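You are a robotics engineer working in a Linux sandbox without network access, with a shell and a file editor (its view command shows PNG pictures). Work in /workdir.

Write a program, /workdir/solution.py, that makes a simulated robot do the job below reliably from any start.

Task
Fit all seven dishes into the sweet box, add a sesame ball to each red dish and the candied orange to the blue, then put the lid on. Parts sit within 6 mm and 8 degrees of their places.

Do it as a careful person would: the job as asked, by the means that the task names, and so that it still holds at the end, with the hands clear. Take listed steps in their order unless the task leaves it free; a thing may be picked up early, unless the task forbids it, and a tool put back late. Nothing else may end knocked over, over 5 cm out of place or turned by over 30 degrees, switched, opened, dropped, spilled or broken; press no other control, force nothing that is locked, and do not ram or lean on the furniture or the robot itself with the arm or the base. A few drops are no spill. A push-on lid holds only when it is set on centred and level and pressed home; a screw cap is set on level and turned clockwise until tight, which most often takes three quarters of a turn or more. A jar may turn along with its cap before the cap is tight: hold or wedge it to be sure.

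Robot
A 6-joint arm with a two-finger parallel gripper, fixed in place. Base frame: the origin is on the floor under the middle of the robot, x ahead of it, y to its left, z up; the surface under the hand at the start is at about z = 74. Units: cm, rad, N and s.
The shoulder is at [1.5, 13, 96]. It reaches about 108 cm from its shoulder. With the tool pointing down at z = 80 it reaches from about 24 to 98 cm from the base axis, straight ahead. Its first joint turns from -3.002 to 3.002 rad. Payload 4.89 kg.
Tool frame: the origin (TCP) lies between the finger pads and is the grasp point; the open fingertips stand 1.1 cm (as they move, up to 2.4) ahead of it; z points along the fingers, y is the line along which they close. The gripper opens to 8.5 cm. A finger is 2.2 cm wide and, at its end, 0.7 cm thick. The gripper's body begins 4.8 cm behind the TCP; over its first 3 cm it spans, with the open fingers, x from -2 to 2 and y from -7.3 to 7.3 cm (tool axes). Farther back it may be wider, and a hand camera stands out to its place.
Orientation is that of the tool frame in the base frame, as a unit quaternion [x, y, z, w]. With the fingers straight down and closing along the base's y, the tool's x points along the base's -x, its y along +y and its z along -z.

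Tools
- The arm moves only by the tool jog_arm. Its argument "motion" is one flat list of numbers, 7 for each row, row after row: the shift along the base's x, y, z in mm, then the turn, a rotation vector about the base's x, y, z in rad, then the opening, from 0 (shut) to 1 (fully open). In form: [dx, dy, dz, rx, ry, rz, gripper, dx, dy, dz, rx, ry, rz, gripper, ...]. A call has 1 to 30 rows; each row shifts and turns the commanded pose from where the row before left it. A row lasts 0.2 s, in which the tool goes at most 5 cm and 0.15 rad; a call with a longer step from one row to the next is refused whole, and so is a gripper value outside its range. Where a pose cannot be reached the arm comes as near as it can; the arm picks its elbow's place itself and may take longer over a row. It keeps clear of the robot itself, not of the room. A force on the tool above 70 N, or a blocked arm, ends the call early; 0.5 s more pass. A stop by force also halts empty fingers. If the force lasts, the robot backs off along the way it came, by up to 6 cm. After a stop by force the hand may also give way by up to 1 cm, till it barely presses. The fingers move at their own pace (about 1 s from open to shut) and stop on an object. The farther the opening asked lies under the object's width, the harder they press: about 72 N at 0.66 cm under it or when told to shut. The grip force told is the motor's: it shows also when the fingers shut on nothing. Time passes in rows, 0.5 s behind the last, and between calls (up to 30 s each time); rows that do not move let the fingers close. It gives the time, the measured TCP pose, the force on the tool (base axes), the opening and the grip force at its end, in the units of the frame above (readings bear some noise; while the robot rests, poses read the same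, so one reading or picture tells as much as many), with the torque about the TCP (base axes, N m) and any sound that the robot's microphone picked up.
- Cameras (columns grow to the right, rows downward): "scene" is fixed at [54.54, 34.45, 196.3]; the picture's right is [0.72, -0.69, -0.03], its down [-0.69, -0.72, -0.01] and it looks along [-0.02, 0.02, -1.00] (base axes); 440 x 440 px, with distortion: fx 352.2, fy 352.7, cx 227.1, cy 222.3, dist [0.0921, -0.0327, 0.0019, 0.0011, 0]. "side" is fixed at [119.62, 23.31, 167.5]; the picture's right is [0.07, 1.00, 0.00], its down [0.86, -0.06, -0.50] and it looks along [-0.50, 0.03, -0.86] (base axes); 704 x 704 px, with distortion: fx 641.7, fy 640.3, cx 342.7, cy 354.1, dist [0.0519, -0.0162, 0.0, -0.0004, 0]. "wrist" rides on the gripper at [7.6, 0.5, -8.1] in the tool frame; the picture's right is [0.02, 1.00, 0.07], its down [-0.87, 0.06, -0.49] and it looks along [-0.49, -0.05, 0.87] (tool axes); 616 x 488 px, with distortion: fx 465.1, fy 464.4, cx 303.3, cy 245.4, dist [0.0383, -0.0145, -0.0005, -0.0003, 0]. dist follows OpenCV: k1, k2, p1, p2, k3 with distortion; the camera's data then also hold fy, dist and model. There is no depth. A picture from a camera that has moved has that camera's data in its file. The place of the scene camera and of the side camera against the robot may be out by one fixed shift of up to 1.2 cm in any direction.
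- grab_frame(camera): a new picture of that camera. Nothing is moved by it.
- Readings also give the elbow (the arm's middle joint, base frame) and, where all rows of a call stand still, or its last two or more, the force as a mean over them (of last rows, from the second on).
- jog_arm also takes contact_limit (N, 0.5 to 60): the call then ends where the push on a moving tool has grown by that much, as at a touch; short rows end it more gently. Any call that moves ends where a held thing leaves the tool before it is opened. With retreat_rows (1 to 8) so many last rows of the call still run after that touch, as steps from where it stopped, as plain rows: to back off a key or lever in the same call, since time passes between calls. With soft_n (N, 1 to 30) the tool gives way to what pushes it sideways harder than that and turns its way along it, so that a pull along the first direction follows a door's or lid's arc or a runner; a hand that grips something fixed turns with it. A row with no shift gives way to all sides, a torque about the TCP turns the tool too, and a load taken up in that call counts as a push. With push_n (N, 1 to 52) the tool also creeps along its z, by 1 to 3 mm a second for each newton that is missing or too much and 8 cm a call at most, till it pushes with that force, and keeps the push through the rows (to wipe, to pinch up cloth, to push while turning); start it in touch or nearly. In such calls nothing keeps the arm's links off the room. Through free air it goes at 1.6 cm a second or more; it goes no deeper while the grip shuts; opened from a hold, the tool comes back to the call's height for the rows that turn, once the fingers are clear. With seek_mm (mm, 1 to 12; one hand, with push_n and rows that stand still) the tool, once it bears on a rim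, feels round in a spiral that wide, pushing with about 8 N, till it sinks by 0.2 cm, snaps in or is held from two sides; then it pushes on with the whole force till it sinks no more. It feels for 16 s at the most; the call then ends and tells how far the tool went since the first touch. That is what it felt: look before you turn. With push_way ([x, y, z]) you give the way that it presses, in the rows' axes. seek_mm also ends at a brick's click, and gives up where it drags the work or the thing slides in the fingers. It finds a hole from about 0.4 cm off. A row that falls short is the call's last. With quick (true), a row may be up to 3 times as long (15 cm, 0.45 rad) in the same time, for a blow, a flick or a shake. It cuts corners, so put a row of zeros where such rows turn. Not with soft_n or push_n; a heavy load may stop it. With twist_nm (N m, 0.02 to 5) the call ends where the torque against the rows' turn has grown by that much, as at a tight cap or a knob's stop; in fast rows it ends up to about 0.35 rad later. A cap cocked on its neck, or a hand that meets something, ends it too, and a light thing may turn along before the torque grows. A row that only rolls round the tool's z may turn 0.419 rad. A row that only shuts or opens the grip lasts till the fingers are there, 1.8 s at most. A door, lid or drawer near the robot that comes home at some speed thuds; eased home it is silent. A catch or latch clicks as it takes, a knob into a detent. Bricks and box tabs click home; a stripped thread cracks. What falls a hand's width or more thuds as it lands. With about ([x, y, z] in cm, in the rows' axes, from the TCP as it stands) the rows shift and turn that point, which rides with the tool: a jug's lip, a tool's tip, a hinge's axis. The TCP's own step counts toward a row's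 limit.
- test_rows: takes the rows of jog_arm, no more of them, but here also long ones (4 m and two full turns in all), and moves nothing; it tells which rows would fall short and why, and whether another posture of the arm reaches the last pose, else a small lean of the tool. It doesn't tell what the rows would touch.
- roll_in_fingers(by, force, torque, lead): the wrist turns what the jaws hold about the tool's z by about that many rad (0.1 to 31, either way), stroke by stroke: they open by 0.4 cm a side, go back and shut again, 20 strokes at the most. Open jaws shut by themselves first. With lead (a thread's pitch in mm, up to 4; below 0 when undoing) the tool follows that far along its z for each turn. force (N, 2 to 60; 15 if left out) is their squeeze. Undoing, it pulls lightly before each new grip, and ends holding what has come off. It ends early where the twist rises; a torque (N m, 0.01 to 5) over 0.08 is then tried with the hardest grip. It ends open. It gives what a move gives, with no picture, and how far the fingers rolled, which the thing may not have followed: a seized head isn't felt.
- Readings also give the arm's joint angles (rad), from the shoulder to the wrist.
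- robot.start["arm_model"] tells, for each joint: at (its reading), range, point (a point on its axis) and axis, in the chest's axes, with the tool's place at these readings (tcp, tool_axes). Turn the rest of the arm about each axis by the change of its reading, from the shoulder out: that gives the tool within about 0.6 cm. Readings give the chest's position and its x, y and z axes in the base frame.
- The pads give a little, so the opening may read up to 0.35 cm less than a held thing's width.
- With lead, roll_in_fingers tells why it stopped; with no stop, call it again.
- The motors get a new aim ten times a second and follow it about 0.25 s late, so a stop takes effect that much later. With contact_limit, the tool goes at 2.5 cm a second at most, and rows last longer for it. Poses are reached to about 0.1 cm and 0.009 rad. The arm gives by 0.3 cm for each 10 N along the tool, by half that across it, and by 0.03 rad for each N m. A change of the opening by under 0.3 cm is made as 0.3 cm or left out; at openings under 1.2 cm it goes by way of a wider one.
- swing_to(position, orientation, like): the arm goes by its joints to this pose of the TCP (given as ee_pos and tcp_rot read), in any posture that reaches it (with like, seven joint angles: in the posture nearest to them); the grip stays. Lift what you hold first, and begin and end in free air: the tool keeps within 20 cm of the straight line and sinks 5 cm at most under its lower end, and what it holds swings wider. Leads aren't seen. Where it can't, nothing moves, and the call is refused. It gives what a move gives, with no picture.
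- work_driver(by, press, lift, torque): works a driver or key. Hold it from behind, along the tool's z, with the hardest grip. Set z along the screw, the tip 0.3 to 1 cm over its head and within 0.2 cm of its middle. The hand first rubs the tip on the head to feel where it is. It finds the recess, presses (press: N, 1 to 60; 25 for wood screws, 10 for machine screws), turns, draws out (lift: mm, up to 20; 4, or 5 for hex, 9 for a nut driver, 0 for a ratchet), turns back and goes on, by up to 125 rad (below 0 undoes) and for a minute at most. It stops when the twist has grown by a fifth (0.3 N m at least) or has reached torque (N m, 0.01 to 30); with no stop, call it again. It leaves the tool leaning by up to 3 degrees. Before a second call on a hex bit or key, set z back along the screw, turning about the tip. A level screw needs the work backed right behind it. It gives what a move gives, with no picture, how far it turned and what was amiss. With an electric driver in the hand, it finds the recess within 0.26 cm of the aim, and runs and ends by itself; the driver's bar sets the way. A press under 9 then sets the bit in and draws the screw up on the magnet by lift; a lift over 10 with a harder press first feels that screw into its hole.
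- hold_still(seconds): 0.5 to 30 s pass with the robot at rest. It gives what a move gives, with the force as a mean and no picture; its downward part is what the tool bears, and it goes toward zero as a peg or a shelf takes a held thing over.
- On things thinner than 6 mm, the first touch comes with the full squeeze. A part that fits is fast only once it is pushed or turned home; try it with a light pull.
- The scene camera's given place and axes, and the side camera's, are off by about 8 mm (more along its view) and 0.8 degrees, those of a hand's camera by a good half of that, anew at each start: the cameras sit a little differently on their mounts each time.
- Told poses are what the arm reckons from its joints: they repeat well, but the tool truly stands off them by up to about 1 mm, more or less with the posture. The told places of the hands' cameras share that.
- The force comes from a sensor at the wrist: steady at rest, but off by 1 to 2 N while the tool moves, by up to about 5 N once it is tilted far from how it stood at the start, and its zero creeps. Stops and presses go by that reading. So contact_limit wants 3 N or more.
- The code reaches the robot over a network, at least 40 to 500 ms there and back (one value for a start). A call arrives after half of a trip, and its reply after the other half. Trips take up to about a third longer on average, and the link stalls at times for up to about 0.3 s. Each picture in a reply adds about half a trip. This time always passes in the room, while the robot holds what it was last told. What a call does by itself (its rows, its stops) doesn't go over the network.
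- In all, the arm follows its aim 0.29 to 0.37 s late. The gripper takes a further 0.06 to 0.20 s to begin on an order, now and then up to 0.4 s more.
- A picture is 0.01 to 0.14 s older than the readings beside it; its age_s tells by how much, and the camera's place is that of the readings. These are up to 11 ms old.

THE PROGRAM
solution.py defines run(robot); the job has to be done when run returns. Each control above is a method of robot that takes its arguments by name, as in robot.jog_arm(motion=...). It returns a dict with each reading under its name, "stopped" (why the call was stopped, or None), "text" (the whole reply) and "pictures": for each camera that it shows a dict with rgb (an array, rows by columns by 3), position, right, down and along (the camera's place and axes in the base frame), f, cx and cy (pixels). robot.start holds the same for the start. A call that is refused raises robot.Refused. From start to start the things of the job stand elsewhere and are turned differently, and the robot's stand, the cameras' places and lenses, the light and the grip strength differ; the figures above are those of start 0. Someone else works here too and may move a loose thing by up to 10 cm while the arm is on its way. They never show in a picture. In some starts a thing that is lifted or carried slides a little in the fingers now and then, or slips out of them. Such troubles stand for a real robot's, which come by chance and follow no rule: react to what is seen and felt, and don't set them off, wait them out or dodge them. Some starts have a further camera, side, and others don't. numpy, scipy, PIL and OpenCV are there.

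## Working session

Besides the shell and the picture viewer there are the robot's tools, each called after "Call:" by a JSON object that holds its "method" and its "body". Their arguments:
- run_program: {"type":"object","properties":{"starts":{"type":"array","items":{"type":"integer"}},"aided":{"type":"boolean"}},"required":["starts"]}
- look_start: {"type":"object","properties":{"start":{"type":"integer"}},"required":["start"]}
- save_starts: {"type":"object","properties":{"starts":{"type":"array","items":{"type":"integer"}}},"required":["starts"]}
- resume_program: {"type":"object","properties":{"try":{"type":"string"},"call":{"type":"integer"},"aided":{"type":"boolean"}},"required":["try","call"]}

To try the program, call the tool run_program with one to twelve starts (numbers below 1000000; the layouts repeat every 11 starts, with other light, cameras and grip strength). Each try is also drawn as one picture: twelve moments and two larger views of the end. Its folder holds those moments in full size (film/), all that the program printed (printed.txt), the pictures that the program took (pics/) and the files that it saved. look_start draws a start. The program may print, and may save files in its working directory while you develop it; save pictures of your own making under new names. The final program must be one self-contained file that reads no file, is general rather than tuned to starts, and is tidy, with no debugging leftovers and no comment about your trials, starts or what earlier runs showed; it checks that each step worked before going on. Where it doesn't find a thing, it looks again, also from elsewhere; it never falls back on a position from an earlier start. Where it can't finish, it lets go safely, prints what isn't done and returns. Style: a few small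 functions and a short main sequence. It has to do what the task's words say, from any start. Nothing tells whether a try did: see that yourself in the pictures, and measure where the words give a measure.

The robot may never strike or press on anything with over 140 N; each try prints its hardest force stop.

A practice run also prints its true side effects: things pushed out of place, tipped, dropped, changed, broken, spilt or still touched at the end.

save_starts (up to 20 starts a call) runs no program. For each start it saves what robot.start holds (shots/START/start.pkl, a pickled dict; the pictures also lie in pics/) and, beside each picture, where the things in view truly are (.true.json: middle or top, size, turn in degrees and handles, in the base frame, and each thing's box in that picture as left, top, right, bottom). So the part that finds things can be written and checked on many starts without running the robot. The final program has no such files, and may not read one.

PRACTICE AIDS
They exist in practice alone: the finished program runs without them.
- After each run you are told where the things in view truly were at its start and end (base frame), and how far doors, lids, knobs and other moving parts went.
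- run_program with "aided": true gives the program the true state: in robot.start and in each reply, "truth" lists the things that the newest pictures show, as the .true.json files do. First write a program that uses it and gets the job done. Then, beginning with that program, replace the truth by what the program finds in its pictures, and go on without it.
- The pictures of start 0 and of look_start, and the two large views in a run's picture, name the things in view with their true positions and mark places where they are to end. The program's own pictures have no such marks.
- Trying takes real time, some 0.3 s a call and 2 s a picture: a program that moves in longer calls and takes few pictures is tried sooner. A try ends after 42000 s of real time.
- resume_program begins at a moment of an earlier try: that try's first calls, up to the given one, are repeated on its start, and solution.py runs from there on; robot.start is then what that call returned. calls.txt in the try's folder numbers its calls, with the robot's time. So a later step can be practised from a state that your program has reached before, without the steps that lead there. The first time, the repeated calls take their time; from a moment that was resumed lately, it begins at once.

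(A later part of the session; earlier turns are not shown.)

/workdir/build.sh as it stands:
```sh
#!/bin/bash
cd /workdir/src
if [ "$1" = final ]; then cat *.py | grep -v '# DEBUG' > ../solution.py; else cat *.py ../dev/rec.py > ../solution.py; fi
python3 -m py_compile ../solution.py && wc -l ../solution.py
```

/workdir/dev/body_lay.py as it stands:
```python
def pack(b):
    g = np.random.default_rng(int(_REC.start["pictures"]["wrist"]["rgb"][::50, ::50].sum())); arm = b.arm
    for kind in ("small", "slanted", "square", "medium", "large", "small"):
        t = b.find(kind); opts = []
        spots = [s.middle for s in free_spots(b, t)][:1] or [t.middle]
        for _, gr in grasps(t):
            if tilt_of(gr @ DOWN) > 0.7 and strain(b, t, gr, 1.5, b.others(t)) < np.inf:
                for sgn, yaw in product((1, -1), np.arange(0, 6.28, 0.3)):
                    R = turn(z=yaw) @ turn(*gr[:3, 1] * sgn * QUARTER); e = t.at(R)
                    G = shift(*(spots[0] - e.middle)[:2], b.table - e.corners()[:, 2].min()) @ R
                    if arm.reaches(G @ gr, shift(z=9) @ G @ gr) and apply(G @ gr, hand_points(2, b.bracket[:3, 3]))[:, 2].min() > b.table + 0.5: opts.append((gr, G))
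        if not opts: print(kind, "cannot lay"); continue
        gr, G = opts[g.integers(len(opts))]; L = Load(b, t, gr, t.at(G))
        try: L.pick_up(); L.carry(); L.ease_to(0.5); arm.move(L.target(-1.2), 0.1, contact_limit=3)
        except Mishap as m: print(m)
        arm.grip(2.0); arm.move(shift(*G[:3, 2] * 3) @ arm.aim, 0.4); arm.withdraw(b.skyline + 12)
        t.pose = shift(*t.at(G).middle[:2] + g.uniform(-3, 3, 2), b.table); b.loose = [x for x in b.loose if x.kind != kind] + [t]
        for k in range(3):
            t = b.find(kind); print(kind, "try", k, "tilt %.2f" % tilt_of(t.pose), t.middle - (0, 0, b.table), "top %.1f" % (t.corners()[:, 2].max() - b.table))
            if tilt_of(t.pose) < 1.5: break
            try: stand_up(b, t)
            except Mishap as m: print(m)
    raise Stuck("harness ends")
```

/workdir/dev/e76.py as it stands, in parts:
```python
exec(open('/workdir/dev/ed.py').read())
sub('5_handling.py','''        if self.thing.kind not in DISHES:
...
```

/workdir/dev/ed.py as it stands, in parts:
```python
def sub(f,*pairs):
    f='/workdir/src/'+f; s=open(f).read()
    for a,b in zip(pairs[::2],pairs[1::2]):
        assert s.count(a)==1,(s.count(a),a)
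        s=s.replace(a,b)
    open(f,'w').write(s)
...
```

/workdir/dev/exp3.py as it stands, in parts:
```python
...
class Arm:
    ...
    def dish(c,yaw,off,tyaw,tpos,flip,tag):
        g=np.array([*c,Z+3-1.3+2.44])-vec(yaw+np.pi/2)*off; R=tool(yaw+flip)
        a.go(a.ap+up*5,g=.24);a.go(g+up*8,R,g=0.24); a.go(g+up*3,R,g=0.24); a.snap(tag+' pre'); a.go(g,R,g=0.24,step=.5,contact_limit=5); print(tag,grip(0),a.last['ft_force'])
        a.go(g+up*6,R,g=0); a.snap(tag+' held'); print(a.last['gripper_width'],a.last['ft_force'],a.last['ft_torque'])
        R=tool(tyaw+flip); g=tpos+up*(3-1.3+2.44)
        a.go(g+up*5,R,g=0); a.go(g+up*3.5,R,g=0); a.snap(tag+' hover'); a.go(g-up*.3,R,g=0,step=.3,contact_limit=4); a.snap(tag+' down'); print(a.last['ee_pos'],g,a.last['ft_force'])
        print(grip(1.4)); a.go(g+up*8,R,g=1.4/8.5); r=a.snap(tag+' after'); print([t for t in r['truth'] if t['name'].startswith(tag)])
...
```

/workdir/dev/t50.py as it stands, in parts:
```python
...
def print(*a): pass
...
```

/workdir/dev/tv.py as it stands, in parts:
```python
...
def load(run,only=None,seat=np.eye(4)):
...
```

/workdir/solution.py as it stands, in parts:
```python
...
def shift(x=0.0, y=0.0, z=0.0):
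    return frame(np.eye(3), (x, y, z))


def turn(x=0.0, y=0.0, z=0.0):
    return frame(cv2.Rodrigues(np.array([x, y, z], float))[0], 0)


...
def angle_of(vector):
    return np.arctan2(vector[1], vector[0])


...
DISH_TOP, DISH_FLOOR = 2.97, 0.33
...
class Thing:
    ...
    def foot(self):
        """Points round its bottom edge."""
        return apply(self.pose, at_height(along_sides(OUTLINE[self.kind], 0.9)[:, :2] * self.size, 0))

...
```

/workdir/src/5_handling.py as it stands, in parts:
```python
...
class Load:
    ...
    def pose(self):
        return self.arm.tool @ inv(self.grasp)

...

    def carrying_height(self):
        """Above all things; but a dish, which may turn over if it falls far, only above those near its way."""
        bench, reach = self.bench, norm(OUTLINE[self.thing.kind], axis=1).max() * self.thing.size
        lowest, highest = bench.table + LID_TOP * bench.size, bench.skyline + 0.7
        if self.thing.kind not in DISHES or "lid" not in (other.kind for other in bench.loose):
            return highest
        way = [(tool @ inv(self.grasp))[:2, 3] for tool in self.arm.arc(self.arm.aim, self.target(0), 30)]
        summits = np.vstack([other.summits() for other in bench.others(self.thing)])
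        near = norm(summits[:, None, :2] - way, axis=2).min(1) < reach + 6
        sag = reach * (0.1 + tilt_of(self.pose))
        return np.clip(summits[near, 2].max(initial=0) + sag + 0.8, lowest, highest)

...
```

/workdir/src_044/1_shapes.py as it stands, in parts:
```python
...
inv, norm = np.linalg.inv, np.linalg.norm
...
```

Call:
{"method": "run_program", "body": {"starts": [116,102,104,109,135,136], "aided": true}}

```text
start 116: the program ran to its end; ended at 651 s after 293 calls; force stops 0; side effects: none; picture: runs/055_start116/film.png
truly, at the start (base frame, cm): large dish middle [96.8, 18.4, 75.0], turned 17.0 degrees; large dish middle [93.9, 38.6, 75.0], turned 55.0 degrees; medium dish middle [79.1, 50.0, 75.0], turned 152.0 degrees; small dish middle [35.3, 50.6, 75.0], turned -51.0 degrees; small dish middle [22.6, 66.1, 75.0], turned -42.0 degrees; square dish middle [76.2, 6.1, 75.0], turned -53.0 degrees; slanted dish middle [80.3, 30.8, 75.0], turned -82.0 degrees; sesame ball middle [45.5, 25.2, 75.2], turned -102.0 degrees; sesame ball middle [13.5, 77.3, 75.2], turned -23.0 degrees; candied orange middle [27.0, 50.6, 74.4], turned -132.0 degrees; box lid middle [52.8, 76.9, 77.1], turned -108.0 degrees; sweet box middle [60.4, 45.4, 74.5], turned 4.0 degrees
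truly, at the end (base frame, cm): large dish middle [96.8, 18.4, 75.0], turned 17.0 degrees; large dish middle [101.0, 41.9, 75.0], turned 55.0 degrees; medium dish middle [39.5, 63.0, 75.0], turned -148.0 degrees; small dish middle [35.3, 50.6, 75.0], turned -51.0 degrees; small dish middle [62.0, 20.2, 75.3], turned 87.0 degrees; square dish middle [82.2, 20.4, 75.0], turned 82.0 degrees; slanted dish middle [26.9, 73.7, 75.0], turned -83.0 degrees; sesame ball middle [45.5, 25.2, 75.2], turned -102.0 degrees; sesame ball middle [13.5, 77.3, 75.2], turned -23.0 degrees; candied orange middle [27.0, 50.6, 74.4], turned -132.0 degrees; box lid middle [46.9, 82.2, 77.1], turned -132.0 degrees; sweet box middle [60.6, 45.3, 74.5], turned 4.0 degrees
#98 small try 0 tilt 0.00 [62.731 22.222  1.586] top 3.2
#126 slanted try 0 tilt 0.00 [26.961 73.654  1.586] top 3.2
#176 square try 0 tilt 1.59 [78.098 20.932  3.48 ] top 7.0
#190 square try 1 tilt 0.00 [82.238 20.259  1.586] top 3.2
#217 medium try 0 tilt 0.00 [39.41  63.36   1.586] top 3.2
#226 it is no longer where it was
#245 large try 0 tilt 0.00 [96.989 17.689  1.586] top 3.2
#293 small try 0 tilt 1.36 [62.175 19.905  2.098] top 7.3
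#293 Stopped, as harness ends. Not done: first red dish, second red dish, inner small dish, blue dish, slanted dish, outer small dish, medium dish, first sesame ball, second sesame ball, candied orange, lid.

start 102: the program ran to its end; ended at 938 s after 362 calls; force stops 0; side effects: none; picture: runs/055_start102/film.png
truly, at the start (base frame, cm): large dish middle [86.9, -8.3, 75.0], turned 102.0 degrees; large dish middle [106.1, 6.9, 75.0], turned 175.0 degrees; medium dish middle [102.3, 32.0, 75.0], turned 123.0 degrees; small dish middle [49.3, 47.7, 75.0], turned -98.0 degrees; small dish middle [41.0, 59.3, 75.0], turned 4.0 degrees; square dish middle [80.7, 13.8, 75.0], turned -46.0 degrees; slanted dish middle [90.3, 26.6, 75.0], turned -65.0 degrees; sesame ball middle [61.9, 4.1, 75.2], turned -103.0 degrees; sesame ball middle [53.1, 23.2, 75.2], turned 136.0 degrees; candied orange middle [37.5, 69.8, 74.4], turned 54.0 degrees; box lid middle [59.6, 68.1, 77.0], turned 175.0 degrees; sweet box middle [68.9, 40.3, 74.6], turned -67.0 degrees
truly, at the end (base frame, cm): large dish middle [80.0, -9.6, 75.0], turned 134.0 degrees; large dish middle [80.8, 6.5, 75.0], turned -14.0 degrees; medium dish middle [37.8, 65.9, 76.6], turned -7.0 degrees; small dish middle [88.1, -3.8, 75.0], turned 137.0 degrees; small dish middle [64.1, 1.5, 75.6], turned -85.0 degrees; square dish middle [88.7, 10.1, 75.0], turned -96.0 degrees; slanted dish middle [64.0, 12.5, 75.0], turned -60.0 degrees; sesame ball middle [60.7, 4.9, 75.2], turned -93.0 degrees; sesame ball middle [53.1, 23.2, 75.2], turned 136.0 degrees; candied orange middle [37.4, 69.7, 74.4], turned 54.0 degrees; box lid middle [60.1, 71.9, 77.0], turned 165.0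 degrees
#94    ['heard: thud'] [76.01, -0.88, 89.47] 8.51
#120 small try 0 tilt 1.59 [65.617  0.208  1.921] top 6.7
#133 small try 1 tilt 0.71 [63.938  1.506  2.094] top 6.4
#160 slanted try 0 tilt 0.00 [68.399 11.223  1.521] top 3.0
#212 square try 0 tilt 1.59 [81.135 15.05   3.311] top 6.7
#226 square try 1 tilt 0.00 [84.847 14.058  1.521] top 3.0
#275 medium try 0 tilt 1.38 [37.815 65.828  2.768] top 6.9
#302 large try 0 tilt 0.44 [79.467 18.892  2.855] top 8.3
#350 small try 0 tilt 1.59 [85.181 -3.825  1.927] top 6.7
#362 small try 1 tilt 0.00 [88.25  -3.585  1.521] top 3.0
#362 Stopped, as harness ends. Not done: first red dish, second red dish, inner small dish, blue dish, slanted dish, outer small dish, medium dish, first sesame ball, second sesame ball, candied orange, lid.

start 104: the program ran to its end; ended at 714 s after 343 calls; force stops 0; side effects: none; picture: runs/055_start104/film.png
truly, at the start (base frame, cm): large dish middle [62.4, 61.0, 76.1], turned 125.0 degrees; large dish middle [88.6, 36.1, 76.1], turned 69.0 degrees; medium dish middle [60.3, 23.1, 76.1], turned 122.0 degrees; small dish middle [4.1, 79.1, 76.1], turned 37.0 degrees; small dish middle [11.5, 44.1, 76.1], turned 16.0 degrees; square dish middle [74.5, 14.8, 76.1], turned 79.0 degrees; slanted dish middle [66.4, 31.4, 76.1], turned 167.0 degrees; sesame ball middle [23.6, 36.2, 76.3], turned -48.0 degrees; sesame ball middle [49.9, 25.2, 76.3], turned -18.0 degrees; candied orange middle [8.3, 50.4, 75.5], turned -29.0 degrees; box lid middle [27.6, 76.0, 78.1], turned 128.0 degrees; sweet box middle [39.3, 51.2, 75.6], turned -53.0 degrees
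truly, at the end (base frame, cm): large dish middle [62.2, 61.0, 76.1], turned 125.0 degrees; large dish middle [10.8, 71.9, 76.1], turned -42.0 degrees; medium dish middle [64.1, 23.4, 76.1], turned 168.0 degrees; small dish middle [73.4, 39.7, 76.1], turned 114.0 degrees; small dish middle [11.5, 44.1, 76.1], turned 16.0 degrees; square dish middle [82.0, 25.4, 76.1], turned 18.0 degrees; slanted dish middle [13.2, 57.3, 76.1], turned -123.0 degrees; sesame ball middle [23.6, 36.2, 76.3], turned -48.0 degrees; sesame ball middle [49.9, 25.2, 76.3], turned -18.0 degrees; candied orange middle [8.3, 50.4, 75.5], turned -29.0 degrees; box lid middle [40.5, 86.5, 78.1], turned 143.0 degrees; sweet box middle [33.1, 53.4, 75.6], turned -44.0 degrees
#120 small try 0 tilt 1.36 [68.112 44.438  1.982] top 6.9
#148 slanted try 0 tilt 0.00 [11.471 59.99   1.503] top 3.0
#196 square try 0 tilt 1.59 [77.97  24.166  3.31 ] top 6.7
#208 square try 1 tilt 0.00 [81.894 25.478  1.503] top 3.0
#235 medium try 0 tilt 0.00 [64.114 23.894  1.503] top 3.0
#264 large try 0 tilt 0.00 [10.303 71.397  1.503] top 3.0
#298 it is not in the fingers
#329 small try 0 tilt 1.59 [67.996 41.419  1.912] top 6.6
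#343 small try 1 tilt 0.00 [73.552 39.842  1.503] top 3.0
#343 Stopped, as harness ends. Not done: first red dish, second red dish, inner small dish, blue dish, slanted dish, outer small dish, medium dish, first sesame ball, second sesame ball, candied orange, lid.

start 109: the program ran to its end; ended at 687 s after 294 calls; force stops 0; side effects: none; picture: runs/055_start109/film.png
truly, at the start (base frame, cm): large dish middle [78.5, 65.0, 76.1], turned -52.0 degrees; large dish middle [94.3, 45.8, 76.1], turned -123.0 degrees; medium dish middle [41.3, 37.0, 76.1], turned -23.0 degrees; small dish middle [67.9, 19.4, 76.1], turned -110.0 degrees; small dish middle [24.8, 66.2, 76.1], turned 105.0 degrees; square dish middle [89.4, 23.4, 76.1], turned -17.0 degrees; slanted dish middle [81.2, 37.6, 76.1], turned -29.0 degrees; sesame ball middle [12.6, 73.0, 76.3], turned -10.0 degrees; sesame ball middle [21.7, 89.5, 76.3], turned 6.0 degrees; candied orange middle [33.1, 51.7, 75.4], turned -168.0 degrees; box lid middle [41.5, 80.4, 78.3], turned 55.0 degrees; sweet box middle [55.9, 51.1, 75.6], turned -46.0 degrees
truly, at the end (base frame, cm): large dish middle [83.2, 67.8, 76.1], turned -72.0 degrees; large dish middle [38.8, 39.5, 76.1], turned 55.0 degrees; medium dish middle [75.7, 40.7, 76.1], turned 112.0 degrees; small dish middle [46.8, 15.8, 76.1], turned -87.0 degrees; small dish middle [31.9, 66.2, 76.1], turned 57.0 degrees; square dish middle [84.2, 16.3, 76.1], turned 100.0 degrees; slanted dish middle [50.0, 31.9, 76.1], turned -165.0 degrees; sesame ball middle [12.6, 73.0, 76.3], turned -10.0 degrees; sesame ball middle [21.7, 89.5, 76.3], turned 6.0 degrees; candied orange middle [33.1, 51.7, 75.4], turned -168.0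 degrees; box lid middle [41.0, 81.2, 78.3], turned 52.0 degrees; sweet box middle [61.4, 62.9, 75.6], turned -24.0 degrees
#83 the fingers met something on their way down
#93 small try 0 tilt 0.00 [24.289 64.294  1.679] top 3.4
#121 slanted try 0 tilt 0.00 [70.935 23.105  1.679] top 3.4
#171 square try 0 tilt 1.59 [83.965 26.91   3.684] top 7.4
#185 square try 1 tilt 0.00 [88.428 24.708  1.679] top 3.4
#212 medium try 0 tilt 0.00 [76.154 40.928  1.679] top 3.4
#239 large try 0 tilt 0.00 [39.349 39.125  1.679] top 3.4
#289    ['heard: thud'] [23.94, 60.69, 91.36] 8.48
#294 small try 0 tilt 0.00 [32.261 66.065  1.679] top 3.4
#294 Stopped, as harness ends. Not done: first red dish, second red dish, inner small dish, blue dish, slanted dish, outer small dish, medium dish, first sesame ball, second sesame ball, candied orange, lid.

start 135: the program ran to its end; ended at 761 s after 374 calls; force stops 0; side effects: none; picture: runs/055_start135/film.png
truly, at the start (base frame, cm): large dish middle [86.9, -8.3, 75.0], turned 102.0 degrees; large dish middle [106.1, 6.9, 75.0], turned 175.0 degrees; medium dish middle [102.3, 32.0, 75.0], turned 123.0 degrees; small dish middle [49.3, 47.7, 75.0], turned -98.0 degrees; small dish middle [41.0, 59.3, 75.0], turned 4.0 degrees; square dish middle [80.7, 13.8, 75.0], turned -46.0 degrees; slanted dish middle [90.3, 26.6, 75.0], turned -65.0 degrees; sesame ball middle [61.9, 4.1, 75.2], turned -103.0 degrees; sesame ball middle [53.1, 23.2, 75.2], turned 136.0 degrees; candied orange middle [37.5, 69.8, 74.4], turned 54.0 degrees; box lid middle [59.6, 68.1, 77.0], turned 175.0 degrees
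truly, at the end (base frame, cm): large dish middle [86.9, -8.3, 75.0], turned 102.0 degrees; large dish middle [78.8, 26.1, 75.0], turned 70.0 degrees; medium dish middle [44.4, 48.4, 75.0], turned -41.0 degrees; small dish middle [53.2, 49.0, 75.0], turned -59.0 degrees; small dish middle [75.0, 0.5, 75.6], turned -73.0 degrees; square dish middle [91.8, 30.1, 75.0], turned 163.0 degrees; slanted dish middle [61.1, 20.6, 75.8], turned 88.0 degrees; sesame ball middle [61.9, 4.1, 75.2], turned -103.0 degrees; sesame ball middle [53.1, 23.2, 75.2], turned 136.0 degrees; candied orange middle [37.5, 69.8, 74.4], turned 54.0 degrees; box lid middle [59.6, 68.1, 77.0], turned 175.0 degrees; sweet box middle [77.1, 47.8, 74.6], turned -52.0 degrees
#128 small try 0 tilt 1.36 [74.363  0.31   1.916] top 4.9
#177 slanted try 0 tilt 1.36 [67.263 17.318  2.384] top 5.0
#233 square try 0 tilt 0.00 [87.932 24.197  1.504] top 3.0
#260 medium try 0 tilt 0.00 [44.074 48.077  1.504] top 3.0
#309 large try 0 tilt 1.58 [78.001 24.133  3.829] top 13.3
#321 large try 1 tilt 0.00 [79.362 25.867  1.504] top 3.0
#355 the fingers met something on their way down
#374 small try 0 tilt 0.00 [53.007 48.953  1.504] top 3.0
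#374 Stopped, as harness ends. Not done: first red dish, second red dish, inner small dish, blue dish, slanted dish, outer small dish, medium dish, first sesame ball, second sesame ball, candied orange, lid.

start 136: the program ran to its end; ended at 878 s after 370 calls; force stops 0; side effects: none; picture: runs/055_start136/film.png
truly, at the start (base frame, cm): large dish middle [72.3, 29.4, 75.0], turned 71.0 degrees; large dish middle [70.2, 59.6, 75.0], turned -151.0 degrees; medium dish middle [42.5, 77.3, 75.0], turned -76.0 degrees; small dish middle [29.0, 31.6, 75.0], turned 83.0 degrees; small dish middle [51.9, 74.4, 75.0], turned -102.0 degrees; square dish middle [54.0, 29.4, 75.0], turned 155.0 degrees; slanted dish middle [58.8, 48.3, 75.0], turned -158.0 degrees; sesame ball middle [12.6, 53.6, 75.2], turned 1.0 degrees; sesame ball middle [-0.8, 47.8, 75.2], turned 48.0 degrees; candied orange middle [-12.5, 84.9, 74.3], turned 10.0 degrees; box lid middle [9.2, 82.9, 77.2], turned 107.0 degrees
truly, at the end (base frame, cm): large dish middle [73.0, 28.5, 75.0], turned 69.0 degrees; large dish middle [60.4, 66.3, 75.0], turned 13.0 degrees; medium dish middle [33.5, 81.9, 75.0], turned 126.0 degrees; small dish middle [29.0, 31.6, 75.0], turned 83.0 degrees; small dish middle [71.7, 35.7, 75.6], turned -7.0 degrees; square dish middle [54.5, 31.1, 75.0], turned 123.0 degrees; slanted dish middle [68.2, 48.9, 75.0], turned 106.0 degrees; sesame ball middle [12.6, 53.6, 75.2], turned 1.0 degrees; sesame ball middle [-0.8, 47.8, 75.2], turned 48.0 degrees; candied orange middle [-12.5, 84.9, 74.3], turned 10.0 degrees; box lid middle [8.9, 83.8, 77.2], turned 111.0 degrees; sweet box middle [33.4, 55.3, 74.5], turned -18.0 degrees
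#120 small try 0 tilt 1.58 [ 3.021 60.017  2.133] top 7.3
#132 small try 1 tilt 0.00 [ 2.819 63.237  1.661] top 3.3
#160 slanted try 0 tilt 0.00 [60.405 45.715  1.661] top 3.3
#208 square try 0 tilt 1.58 [57.074 27.059  3.679] top 7.4
#220 square try 1 tilt 0.00 [54.52  31.068  1.661] top 3.3
#269 medium try 0 tilt 1.58 [32.919 78.062  3.035] top 10.4
#281 medium try 1 tilt 0.00 [33.836 82.143  1.661] top 3.3
#309 large try 0 tilt 0.00 [60.621 65.562  1.661] top 3.3
#370 small try 0 tilt 0.00 [29.305 31.572  1.661] top 3.3
#370 Stopped, as harness ends. Not done: first red dish, second red dish, inner small dish, blue dish, slanted dish, outer small dish, medium dish, first sesame ball, second sesame ball, candied orange, lid.
```

```bash
cd /workdir && cat > dev/t83.py <<'E'
import pickle,sys,numpy as np
for run in sys.argv[1:]:
    log=pickle.load(open(f'/workdir/runs/{run}/log.pkl','rb')); last={}
    pushes=[l.split()[0] for l in open(f'/workdir/runs/{run}/debug.txt') if ' push ' in l]
    print('==',run,'pushes end at',*pushes)
    for i,(n,k,r) in enumerate(log):
        for t in r.get('truth') or []:
            if t['name'] in('sweet box','box lid'):
                c=np.array(t['centre']); o=last.get(t['name'])
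                if o and np.linalg.norm(o[1]-c)>0.4: print('  ',t['name'],'moved %.1f'%np.linalg.norm(o[1]-c),'between calls',o[0],i,'| grip',r.get('gripper_width'),'tcp',r.get('ee_pos'))
                last[t['name']]=(i,c)
E
python3 dev/t83.py 055_start116 055_start102 055_start104 055_start109 055_start135 055_start136; grep -n -A24 "^def stand_up" src/5_handling.py | head -8
```

```text
== 055_start116 pushes end at #181
   box lid moved 0.4 between calls 111 112 | grip 0.35 tcp [31.05, 67.68, 81.43]
   box lid moved 7.7 between calls 203 204 | grip 0.35 tcp [40.45, 61.88, 82.39]
== 055_start102 pushes end at #125 #217 #354
   sweet box moved 8.8 between calls 85 86 | grip 0.37 tcp [74.12, 17.02, 79.48]
   box lid moved 3.6 between calls 240 241 | grip 0.37 tcp [36.77, 65.98, 82.8]
== 055_start104 pushes end at #200 #334
   box lid moved 1.9 between calls 84 85 | grip 0.37 tcp [19.39, 66.81, 82.76]
   box lid moved 14.8 between calls 85 86 | grip 0.37 tcp [55.51, 61.6, 82.76]
   sweet box moved 0.6 between calls 235 249 | grip 0.37 tcp [43.66, 57.49, 85.45]
   sweet box moved 6.3 between calls 249 250 | grip 0.37 tcp [18.67, 64.1, 85.58]
== 055_start109 pushes end at #176
   sweet box moved 5.3 between calls 106 107 | grip 0.4 tcp [67.6, 46.18, 82.44]
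   box lid moved 0.9 between calls 107 108 | grip 0.48 tcp [81.57, 35.59, 82.97]
   sweet box moved 1.8 between calls 107 108 | grip 0.48 tcp [81.57, 35.59, 82.97]
   sweet box moved 9.4 between calls 199 200 | grip 0.4 tcp [72.47, 39.38, 83.83]
== 055_start135 pushes end at #313
   sweet box moved 3.6 between calls 93 94 | grip 0.36 tcp [65.6, 28.18, 80.31]
   sweet box moved 3.3 between calls 199 200 | grip 0.36 tcp [71.87, 27.89, 80.54]
   sweet box moved 4.7 between calls 200 201 | grip 0.36 tcp [81.51, 20.67, 80.53]
== 055_start136 pushes end at #124 #212 #273
   box lid moved 0.9 between calls 234 235 | grip 0.41 tcp [29.51, 75.97, 84.75]
286:def stand_up(bench, dish):
287-    """Tips a dish that lies on a wall back onto its foot: the shut fingers lean in under its rim and lift it over."""
288-    arm, (foot, rim) = bench.arm, np.split(dish.corners(), 2)
289-    spot = 0.45 * rim[rim[:, 2] > rim[:, 2].max() - 1].mean(0) + 0.55 * rim.mean(0)
290-    lever, height = spot - foot[foot[:, 2].argmin()], max(bench.skyline, *rim[:, 2]) + 4
291-    front = shift(*spot) @ turn(z=angle_of(dish.pose[:, 2]))
292-    options = product((0.6, 0.45, 0.3, 0, -0.3, -0.6), TILTS, (0, np.pi, QUARTER, -QUARTER))
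293-    for lean, tilt, spin in sorted(options, key=lambda option: abs(option[1]) - option[0]):
```

```bash
cd /workdir && python3 - <<'E'
exec(open('dev/ed.py').read())
sub('5_handling.py',
'''    lever, height = spot - foot[foot[:, 2].argmin()], max(bench.skyline, *rim[:, 2]) + 4
    front = shift(*spot) @ turn(z=angle_of(dish.pose[:, 2]))
''',
'''    front, height = shift(*spot) @ turn(z=angle_of(dish.pose[:, 2])), max(bench.skyline, *rim[:, 2]) + 4
    lever = front[:3, :3] @ (DISH_TOP * dish.size, 0, spot[2] - foot[:, 2].min())
''')
s=open('dev/body_lay.py').read().replace('< 1.5: break','< 1.1: break')
if 'carrying_height' not in s: s+='Load.carrying_height = lambda self: self.bench.skyline + 9\n'
open('dev/body_lay.py','w').write(s)
E
grep -A24 "^def stand_up" src/5_handling.py; ./build.sh && cat dev/body_lay.py >> solution.py
```

```text
def stand_up(bench, dish):
    """Tips a dish that lies on a wall back onto its foot: the shut fingers lean in under its rim and lift it over."""
    arm, (foot, rim) = bench.arm, np.split(dish.corners(), 2)
    spot = 0.45 * rim[rim[:, 2] > rim[:, 2].max() - 1].mean(0) + 0.55 * rim.mean(0)
    front, height = shift(*spot) @ turn(z=angle_of(dish.pose[:, 2])), max(bench.skyline, *rim[:, 2]) + 4
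    lever = front[:3, :3] @ (DISH_TOP * dish.size, 0, spot[2] - foot[:, 2].min())
    options = product((0.6, 0.45, 0.3, 0, -0.3, -0.6), TILTS, (0, np.pi, QUARTER, -QUARTER))
    for lean, tilt, spin in sorted(options, key=lambda option: abs(option[1]) - option[0]):
        bite = 1.5 * max(lean, 0)
        touch = front @ turn(y=lean) @ turn(x=tilt) @ shift(1.1, 0, tip_reach(0) - bite) @ turn(z=spin) @ DOWN
        ready = shift(*1.5 * front[:3, 0]) @ touch
        if strain(bench, dish, inv(dish.pose) @ ready, 0, bench.others(dish)) < 2:
            break
    else:
        raise Mishap("the fingers do not get at it")
    arc = [shift(*apply(turn(*-angle * front[:3, 1]), lever) - lever + (0, 0, bite * angle)) @ touch
           for angle in np.linspace(0, 1.2, 22)]
    arm.grip(0)
    if arm.travel(shift(z=4) @ ready, height) and arm.move(ready, 0.5, contact_limit=3):
        arm.follow(line(ready, touch, 0.25) + arc, contact_limit=3)
    _d("    push", lean, tilt, "%.1f" % spin, arm.reading["stopped"])  # DEBUG
    arm.withdraw(height)
    dish.pose = levelled(dish.pose @ shift(z=-2), bench.table)


1283 ../solution.py
```

Call:
{"method": "run_program", "body": {"starts": [116,102,104,135,137], "aided": true}}

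```text
start 116: the program ran to its end; ended at 903 s after 372 calls; force stops 0; side effects: none; picture: runs/056_start116/film.png
truly, at the start (base frame, cm): large dish middle [96.8, 18.4, 75.0], turned 17.0 degrees; large dish middle [93.9, 38.6, 75.0], turned 55.0 degrees; medium dish middle [79.1, 50.0, 75.0], turned 152.0 degrees; small dish middle [35.3, 50.6, 75.0], turned -51.0 degrees; small dish middle [22.6, 66.1, 75.0], turned -42.0 degrees; square dish middle [76.2, 6.1, 75.0], turned -53.0 degrees; slanted dish middle [80.3, 30.8, 75.0], turned -82.0 degrees; sesame ball middle [45.5, 25.2, 75.2], turned -102.0 degrees; sesame ball middle [13.5, 77.3, 75.2], turned -23.0 degrees; candied orange middle [27.0, 50.6, 74.4], turned -132.0 degrees; box lid middle [52.8, 76.9, 77.1], turned -108.0 degrees; sweet box middle [60.4, 45.4, 74.5], turned 4.0 degrees
truly, at the end (base frame, cm): large dish middle [96.8, 18.4, 75.0], turned 17.0 degrees; large dish middle [54.3, 23.2, 75.0], turned 112.0 degrees; medium dish middle [35.9, 38.2, 75.0], turned 130.0 degrees; small dish middle [35.3, 50.6, 75.0], turned -51.0 degrees; small dish middle [79.5, 13.8, 75.0], turned -73.0 degrees; square dish middle [84.9, 25.5, 75.0], turned -158.0 degrees; slanted dish middle [30.1, 72.6, 75.0], turned 147.0 degrees; sesame ball middle [45.5, 25.2, 75.2], turned -102.0 degrees; sesame ball middle [13.5, 77.3, 75.2], turned -23.0 degrees; candied orange middle [27.0, 50.6, 74.4], turned -132.0 degrees; box lid middle [52.8, 76.9, 77.1], turned -108.0 degrees; sweet box middle [60.4, 45.4, 74.5], turned 4.0 degrees
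#119 small try 0 tilt 1.60 [65.536 21.01   1.963] top 4.9
#132 small try 1 tilt 0.00 [69.087 18.036  1.585] top 3.2
#180 slanted try 0 tilt 1.37 [28.483 70.372  2.639] top 5.4
#194 slanted try 1 tilt 0.00 [30.154 72.575  1.585] top 3.2
#244 square try 0 tilt 1.59 [81.069 23.921  3.5  ] top 7.0
#256 square try 1 tilt 0.00 [84.989 25.45   1.585] top 3.2
#284 medium try 0 tilt 0.00 [36.255 38.465  1.585] top 3.2
#312 large try 0 tilt 0.00 [54.915 23.324  1.585] top 3.2
#360 small try 0 tilt 1.37 [75.381 12.378  2.111] top 5.3
#372 small try 1 tilt 0.00 [79.337 13.59   1.585] top 3.2
#372 Stopped, as harness ends. Not done: first red dish, second red dish, inner small dish, blue dish, slanted dish, outer small dish, medium dish, first sesame ball, second sesame ball, candied orange, lid.

start 102: the program ran to its end; ended at 847 s after 309 calls; force stops 0; side effects: none; picture: runs/056_start102/film.png
truly, at the start (base frame, cm): large dish middle [86.9, -8.3, 75.0], turned 102.0 degrees; large dish middle [106.1, 6.9, 75.0], turned 175.0 degrees; medium dish middle [102.3, 32.0, 75.0], turned 123.0 degrees; small dish middle [49.3, 47.7, 75.0], turned -98.0 degrees; small dish middle [41.0, 59.3, 75.0], turned 4.0 degrees; square dish middle [80.7, 13.8, 75.0], turned -46.0 degrees; slanted dish middle [90.3, 26.6, 75.0], turned -65.0 degrees; sesame ball middle [61.9, 4.1, 75.2], turned -103.0 degrees; sesame ball middle [53.1, 23.2, 75.2], turned 136.0 degrees; candied orange middle [37.5, 69.8, 74.4], turned 54.0 degrees; box lid middle [59.6, 68.1, 77.0], turned 175.0 degrees; sweet box middle [68.9, 40.3, 74.6], turned -67.0 degrees
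truly, at the end (base frame, cm): large dish middle [86.9, -8.3, 75.0], turned 102.0 degrees; large dish middle [46.0, 39.8, 76.1], turned 117.0 degrees; medium dish middle [36.0, 65.6, 75.9], turned -22.0 degrees; small dish middle [49.3, 47.8, 75.0], turned -98.0 degrees; small dish middle [76.1, -0.2, 75.0], turned 51.0 degrees; square dish middle [81.8, 13.7, 75.0], turned -19.0 degrees; slanted dish middle [64.3, 11.5, 75.0], turned -69.0 degrees; sesame ball middle [61.9, 4.1, 75.2], turned -105.0 degrees; sesame ball middle [53.1, 23.2, 75.2], turned 136.0 degrees; candied orange middle [37.5, 70.0, 74.4], turned 54.0 degrees; box lid middle [59.6, 68.1, 77.0], turned 175.0 degrees
#120 small try 0 tilt 1.36 [73.949  0.476  2.   ] top 7.0
#133 small try 1 tilt 0.00 [74.66  -1.911  1.519] top 3.0
#160 slanted try 0 tilt 0.00 [64.261 11.495  1.519] top 3.0
#210 square try 0 tilt 1.59 [78.127 15.048  3.259] top 6.7
#224 square try 1 tilt 0.00 [81.811 13.736  1.519] top 3.0
#253 medium try 0 tilt 0.33 [35.764 65.255  2.208] top 4.9
#282 large try 0 tilt 0.40 [46.56  39.963  2.753] top 7.9
#309 small try 0 tilt 0.00 [76.32  -0.291  1.519] top 3.0
#309 Stopped, as harness ends. Not done: first red dish, second red dish, inner small dish, blue dish, slanted dish, outer small dish, medium dish, first sesame ball, second sesame ball, candied orange, lid.

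start 104: the program ran to its end; ended at 758 s after 340 calls; force stops 0; side effects: none; picture: runs/056_start104/film.png
truly, at the start (base frame, cm): large dish middle [62.4, 61.0, 76.1], turned 125.0 degrees; large dish middle [88.6, 36.1, 76.1], turned 69.0 degrees; medium dish middle [60.3, 23.1, 76.1], turned 122.0 degrees; small dish middle [4.1, 79.1, 76.1], turned 37.0 degrees; small dish middle [11.5, 44.1, 76.1], turned 16.0 degrees; square dish middle [74.5, 14.8, 76.1], turned 79.0 degrees; slanted dish middle [66.4, 31.4, 76.1], turned 167.0 degrees; sesame ball middle [23.6, 36.2, 76.3], turned -48.0 degrees; sesame ball middle [49.9, 25.2, 76.3], turned -18.0 degrees; candied orange middle [8.3, 50.4, 75.5], turned -29.0 degrees; box lid middle [27.6, 76.0, 78.1], turned 128.0 degrees; sweet box middle [39.3, 51.2, 75.6], turned -53.0 degrees
truly, at the end (base frame, cm): large dish middle [62.4, 61.0, 76.1], turned 125.0 degrees; large dish middle [52.6, 38.9, 76.1], turned 104.0 degrees; medium dish middle [65.2, 22.0, 76.1], turned 101.0 degrees; small dish middle [86.5, 33.4, 76.1], turned 139.0 degrees; small dish middle [11.5, 44.1, 76.1], turned 16.0 degrees; square dish middle [52.5, 73.1, 76.1], turned 71.0 degrees; slanted dish middle [10.7, 60.3, 76.1], turned -109.0 degrees; sesame ball middle [23.6, 36.2, 76.3], turned -48.0 degrees; sesame ball middle [49.9, 25.2, 76.3], turned -18.0 degrees; candied orange middle [8.3, 50.4, 75.5], turned -29.0 degrees; box lid middle [27.6, 76.0, 78.1], turned 128.0 degrees
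#120 small try 0 tilt 1.36 [67.827 44.599  1.955] top 6.9
#133 small try 1 tilt 0.00 [72.236 39.644  1.503] top 3.0
#161 slanted try 0 tilt 0.00 [10.624 60.305  1.503] top 3.0
#212 square try 0 tilt 1.59 [50.927 69.098  3.252] top 6.6
#224 square try 1 tilt 0.00 [52.415 73.122  1.503] top 3.0
#251 medium try 0 tilt 0.00 [65.508 22.155  1.503] top 3.0
#279 large try 0 tilt 0.00 [53.075 39.042  1.503] top 3.0
#328 small try 0 tilt 1.35 [80.7   31.889  1.925] top 6.8
#340 small try 1 tilt 0.00 [86.62  33.62   1.503] top 3.0
#340 Stopped, as harness ends. Not done: first red dish, second red dish, inner small dish, blue dish, slanted dish, outer small dish, medium dish, first sesame ball, second sesame ball, candied orange, lid.

start 135: the program ran to its end; ended at 962 s after 436 calls; force stops 0; side effects: none; picture: runs/056_start135/film.png
truly, at the start (base frame, cm): large dish middle [86.9, -8.3, 75.0], turned 102.0 degrees; large dish middle [106.1, 6.9, 75.0], turned 175.0 degrees; medium dish middle [102.3, 32.0, 75.0], turned 123.0 degrees; small dish middle [49.3, 47.7, 75.0], turned -98.0 degrees; small dish middle [41.0, 59.3, 75.0], turned 4.0 degrees; square dish middle [80.7, 13.8, 75.0], turned -46.0 degrees; slanted dish middle [90.3, 26.6, 75.0], turned -65.0 degrees; sesame ball middle [61.9, 4.1, 75.2], turned -103.0 degrees; sesame ball middle [53.1, 23.2, 75.2], turned 136.0 degrees; candied orange middle [37.5, 69.8, 74.4], turned 54.0 degrees; box lid middle [59.6, 68.1, 77.0], turned 175.0 degrees
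truly, at the end (base frame, cm): large dish middle [86.9, -8.3, 75.0], turned 102.0 degrees; large dish middle [67.4, 17.5, 75.0], turned 74.0 degrees; medium dish middle [74.8, 3.4, 75.0], turned -9.0 degrees; small dish middle [49.6, 40.4, 75.0], turned 111.0 degrees; small dish middle [53.8, 14.5, 75.6], turned -15.0 degrees; square dish middle [78.4, 13.6, 75.0], turned 67.0 degrees; slanted dish middle [86.8, 29.5, 75.0], turned -59.0 degrees; sesame ball middle [61.9, 4.1, 75.2], turned -103.0 degrees; sesame ball middle [53.1, 23.2, 75.2], turned 136.0 degrees; candied orange middle [37.5, 69.8, 74.4], turned 54.0 degrees; box lid middle [59.6, 68.1, 77.0], turned 175.0 degrees; sweet box middle [68.9, 40.3, 74.6], turned -67.0 degrees
#86    ['heard: thud', 'stopped in row 11: the held thing left the tool; the commanded pose is'] [66.95, 27.31, 92.44] 0.0
#87 it is not in the fingers
#129 small try 0 tilt 0.00 [48.98 47.8   1.51] top 3.0
#144    ['stopped in row 8: the held thing left the tool; the commanded pose is '] [87.63, 28.33, 86.99] 0.0
#145 it is not in the fingers
#186 slanted try 0 tilt 0.00 [86.782 29.541  1.51 ] top 3.0
#237 square try 0 tilt 1.59 [75.104 15.052  3.295] top 6.7
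#251 square try 1 tilt 0.00 [78.314 13.581  1.51 ] top 3.0
#300 medium try 0 tilt 1.36 [74.094 -1.009  2.768] top 6.9
#312 medium try 1 tilt 0.00 [74.716  2.993  1.51 ] top 3.0
#362 large try 0 tilt 1.58 [63.    15.167  3.866] top 13.3
#374 large try 1 tilt 0.00 [67.961 17.412  1.51 ] top 3.0
#424 small try 0 tilt 1.36 [48.085 37.787  1.951] top 6.9
#436 small try 1 tilt 0.00 [49.744 40.487  1.51 ] top 3.0
#436 Stopped, as harness ends. Not done: first red dish, second red dish, inner small dish, blue dish, slanted dish, outer small dish, medium dish, first sesame ball, second sesame ball, candied orange, lid.

start 137: the program ran to its end; ended at 858 s after 342 calls; force stops 0; side effects: none; picture: runs/056_start137/film.png
truly, at the start (base frame, cm): large dish middle [62.4, 61.0, 76.1], turned 125.0 degrees; large dish middle [88.6, 36.1, 76.1], turned 69.0 degrees; medium dish middle [60.3, 23.1, 76.1], turned 122.0 degrees; small dish middle [4.0, 79.1, 76.1], turned 37.0 degrees; small dish middle [11.5, 44.1, 76.1], turned 16.0 degrees; square dish middle [74.4, 14.9, 76.1], turned 79.0 degrees; slanted dish middle [66.4, 31.4, 76.1], turned 167.0 degrees; sesame ball middle [23.6, 36.2, 76.3], turned -48.0 degrees; sesame ball middle [49.9, 25.2, 76.3], turned -18.0 degrees; candied orange middle [8.3, 50.4, 75.5], turned -29.0 degrees; box lid middle [27.6, 76.0, 78.1], turned 128.0 degrees
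truly, at the end (base frame, cm): large dish middle [62.4, 61.0, 76.1], turned 125.0 degrees; large dish middle [67.5, 19.1, 76.1], turned 118.0 degrees; medium dish middle [60.8, 37.6, 76.1], turned 148.0 degrees; small dish middle [76.1, 45.7, 76.1], turned 115.0 degrees; small dish middle [11.5, 44.1, 76.1], turned 16.0 degrees; square dish middle [7.9, 70.0, 76.1], turned 17.0 degrees; slanted dish middle [75.2, 27.7, 76.1], turned -45.0 degrees; sesame ball middle [23.6, 36.2, 76.3], turned -48.0 degrees; sesame ball middle [49.9, 25.2, 76.3], turned -18.0 degrees; candied orange middle [8.3, 50.4, 75.5], turned -29.0 degrees; box lid middle [27.6, 76.0, 78.1], turned 128.0 degrees; sweet box middle [39.3, 51.2, 75.6], turned -53.0 degrees
#120 small try 0 tilt 1.36 [68.101 46.064  1.968] top 6.9
#133 small try 1 tilt 0.00 [70.551 45.249  1.51 ] top 3.0
#160 slanted try 0 tilt 0.00 [75.238 27.78   1.51 ] top 3.0
#189 square try 0 tilt 0.00 [ 7.808 70.074  1.51 ] top 3.0
#217 medium try 0 tilt 0.00 [61.103 37.994  1.51 ] top 3.0
#268 large try 0 tilt 1.58 [63.06  20.848  3.92 ] top 13.4
#282 large try 1 tilt 0.00 [68.115 19.471  1.51 ] top 3.0
#330 small try 0 tilt 1.36 [75.013 43.511  1.916] top 6.9
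#342 small try 1 tilt 0.00 [76.26  45.879  1.51 ] top 3.0
#342 Stopped, as harness ends. Not done: first red dish, second red dish, inner small dish, blue dish, slanted dish, outer small dish, medium dish, first sesame ball, second sesame ball, candied orange, lid.
```

```bash
cd /workdir && ./build.sh final && grep -n "DEBUG\|_d(\|_err\|truth\|open(\|harness" solution.py; awk 'length>120' solution.py; md5sum solution.py; cp solution.py dev/solution_057.py; diff dev/solution_044.py solution.py; tail -12 solution.py
```

```text
1230 ../solution.py
96e5a895bf843f20469d57972343709d  solution.py
1159c1159
<     """Tips a dish that lies on a wall back onto its foot, with the shut fingers near the top of its rim."""
---
>     """Tips a dish that lies on a wall back onto its foot: the shut fingers lean in under its rim and lift it over."""
1162,1165c1162,1168
<     lever, height = spot - foot[foot[:, 2].argmin()], max(bench.skyline, *rim[:, 2]) + 4
<     front = shift(*spot) @ turn(z=angle_of(dish.pose[:, 2])) @ shift(x=2.1)
<     for tilt, quarters in product(TILTS, (0, 2, 1, 3)):
<         ready = front @ turn(z=quarters * QUARTER) @ DOWN @ turn(y=tilt) @ shift(z=-tip_reach(0))
---
>     front, height = shift(*spot) @ turn(z=angle_of(dish.pose[:, 2])), max(bench.skyline, *rim[:, 2]) + 4
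>     lever = front[:3, :3] @ (DISH_TOP * dish.size, 0, spot[2] - foot[:, 2].min())
>     options = product((0.6, 0.45, 0.3, 0, -0.3, -0.6), TILTS, (0, np.pi, QUARTER, -QUARTER))
>     for lean, tilt, spin in sorted(options, key=lambda option: abs(option[1]) - option[0]):
>         bite = 1.5 * max(lean, 0)
>         touch = front @ turn(y=lean) @ turn(x=tilt) @ shift(1.1, 0, tip_reach(0) - bite) @ turn(z=spin) @ DOWN
>         ready = shift(*1.5 * front[:3, 0]) @ touch
1170,1171c1173,1174
<     touch = shift(*-front[:3, 0]) @ ready
<     arc = [shift(*apply(turn(*-angle * front[:3, 1]), lever) - lever) @ touch for angle in np.linspace(0, 1, 21)]
---
>     arc = [shift(*apply(turn(*-angle * front[:3, 1]), lever) - lever + (0, 0, bite * angle)) @ touch
>            for angle in np.linspace(0, 1.2, 22)]
            print(f"{place.name}: {trouble}")
        bench.inspect()


def run(robot):
    bench = Bench(robot)
    try:
        bench.take_stock()
        pack(bench)
        print("The box is packed and closed.")
    except (Stuck, robot.Refused) as trouble:
        print(f"Stopped, as {trouble}. Not done: {', '.join(place.name for place in bench.missing())}.")
```

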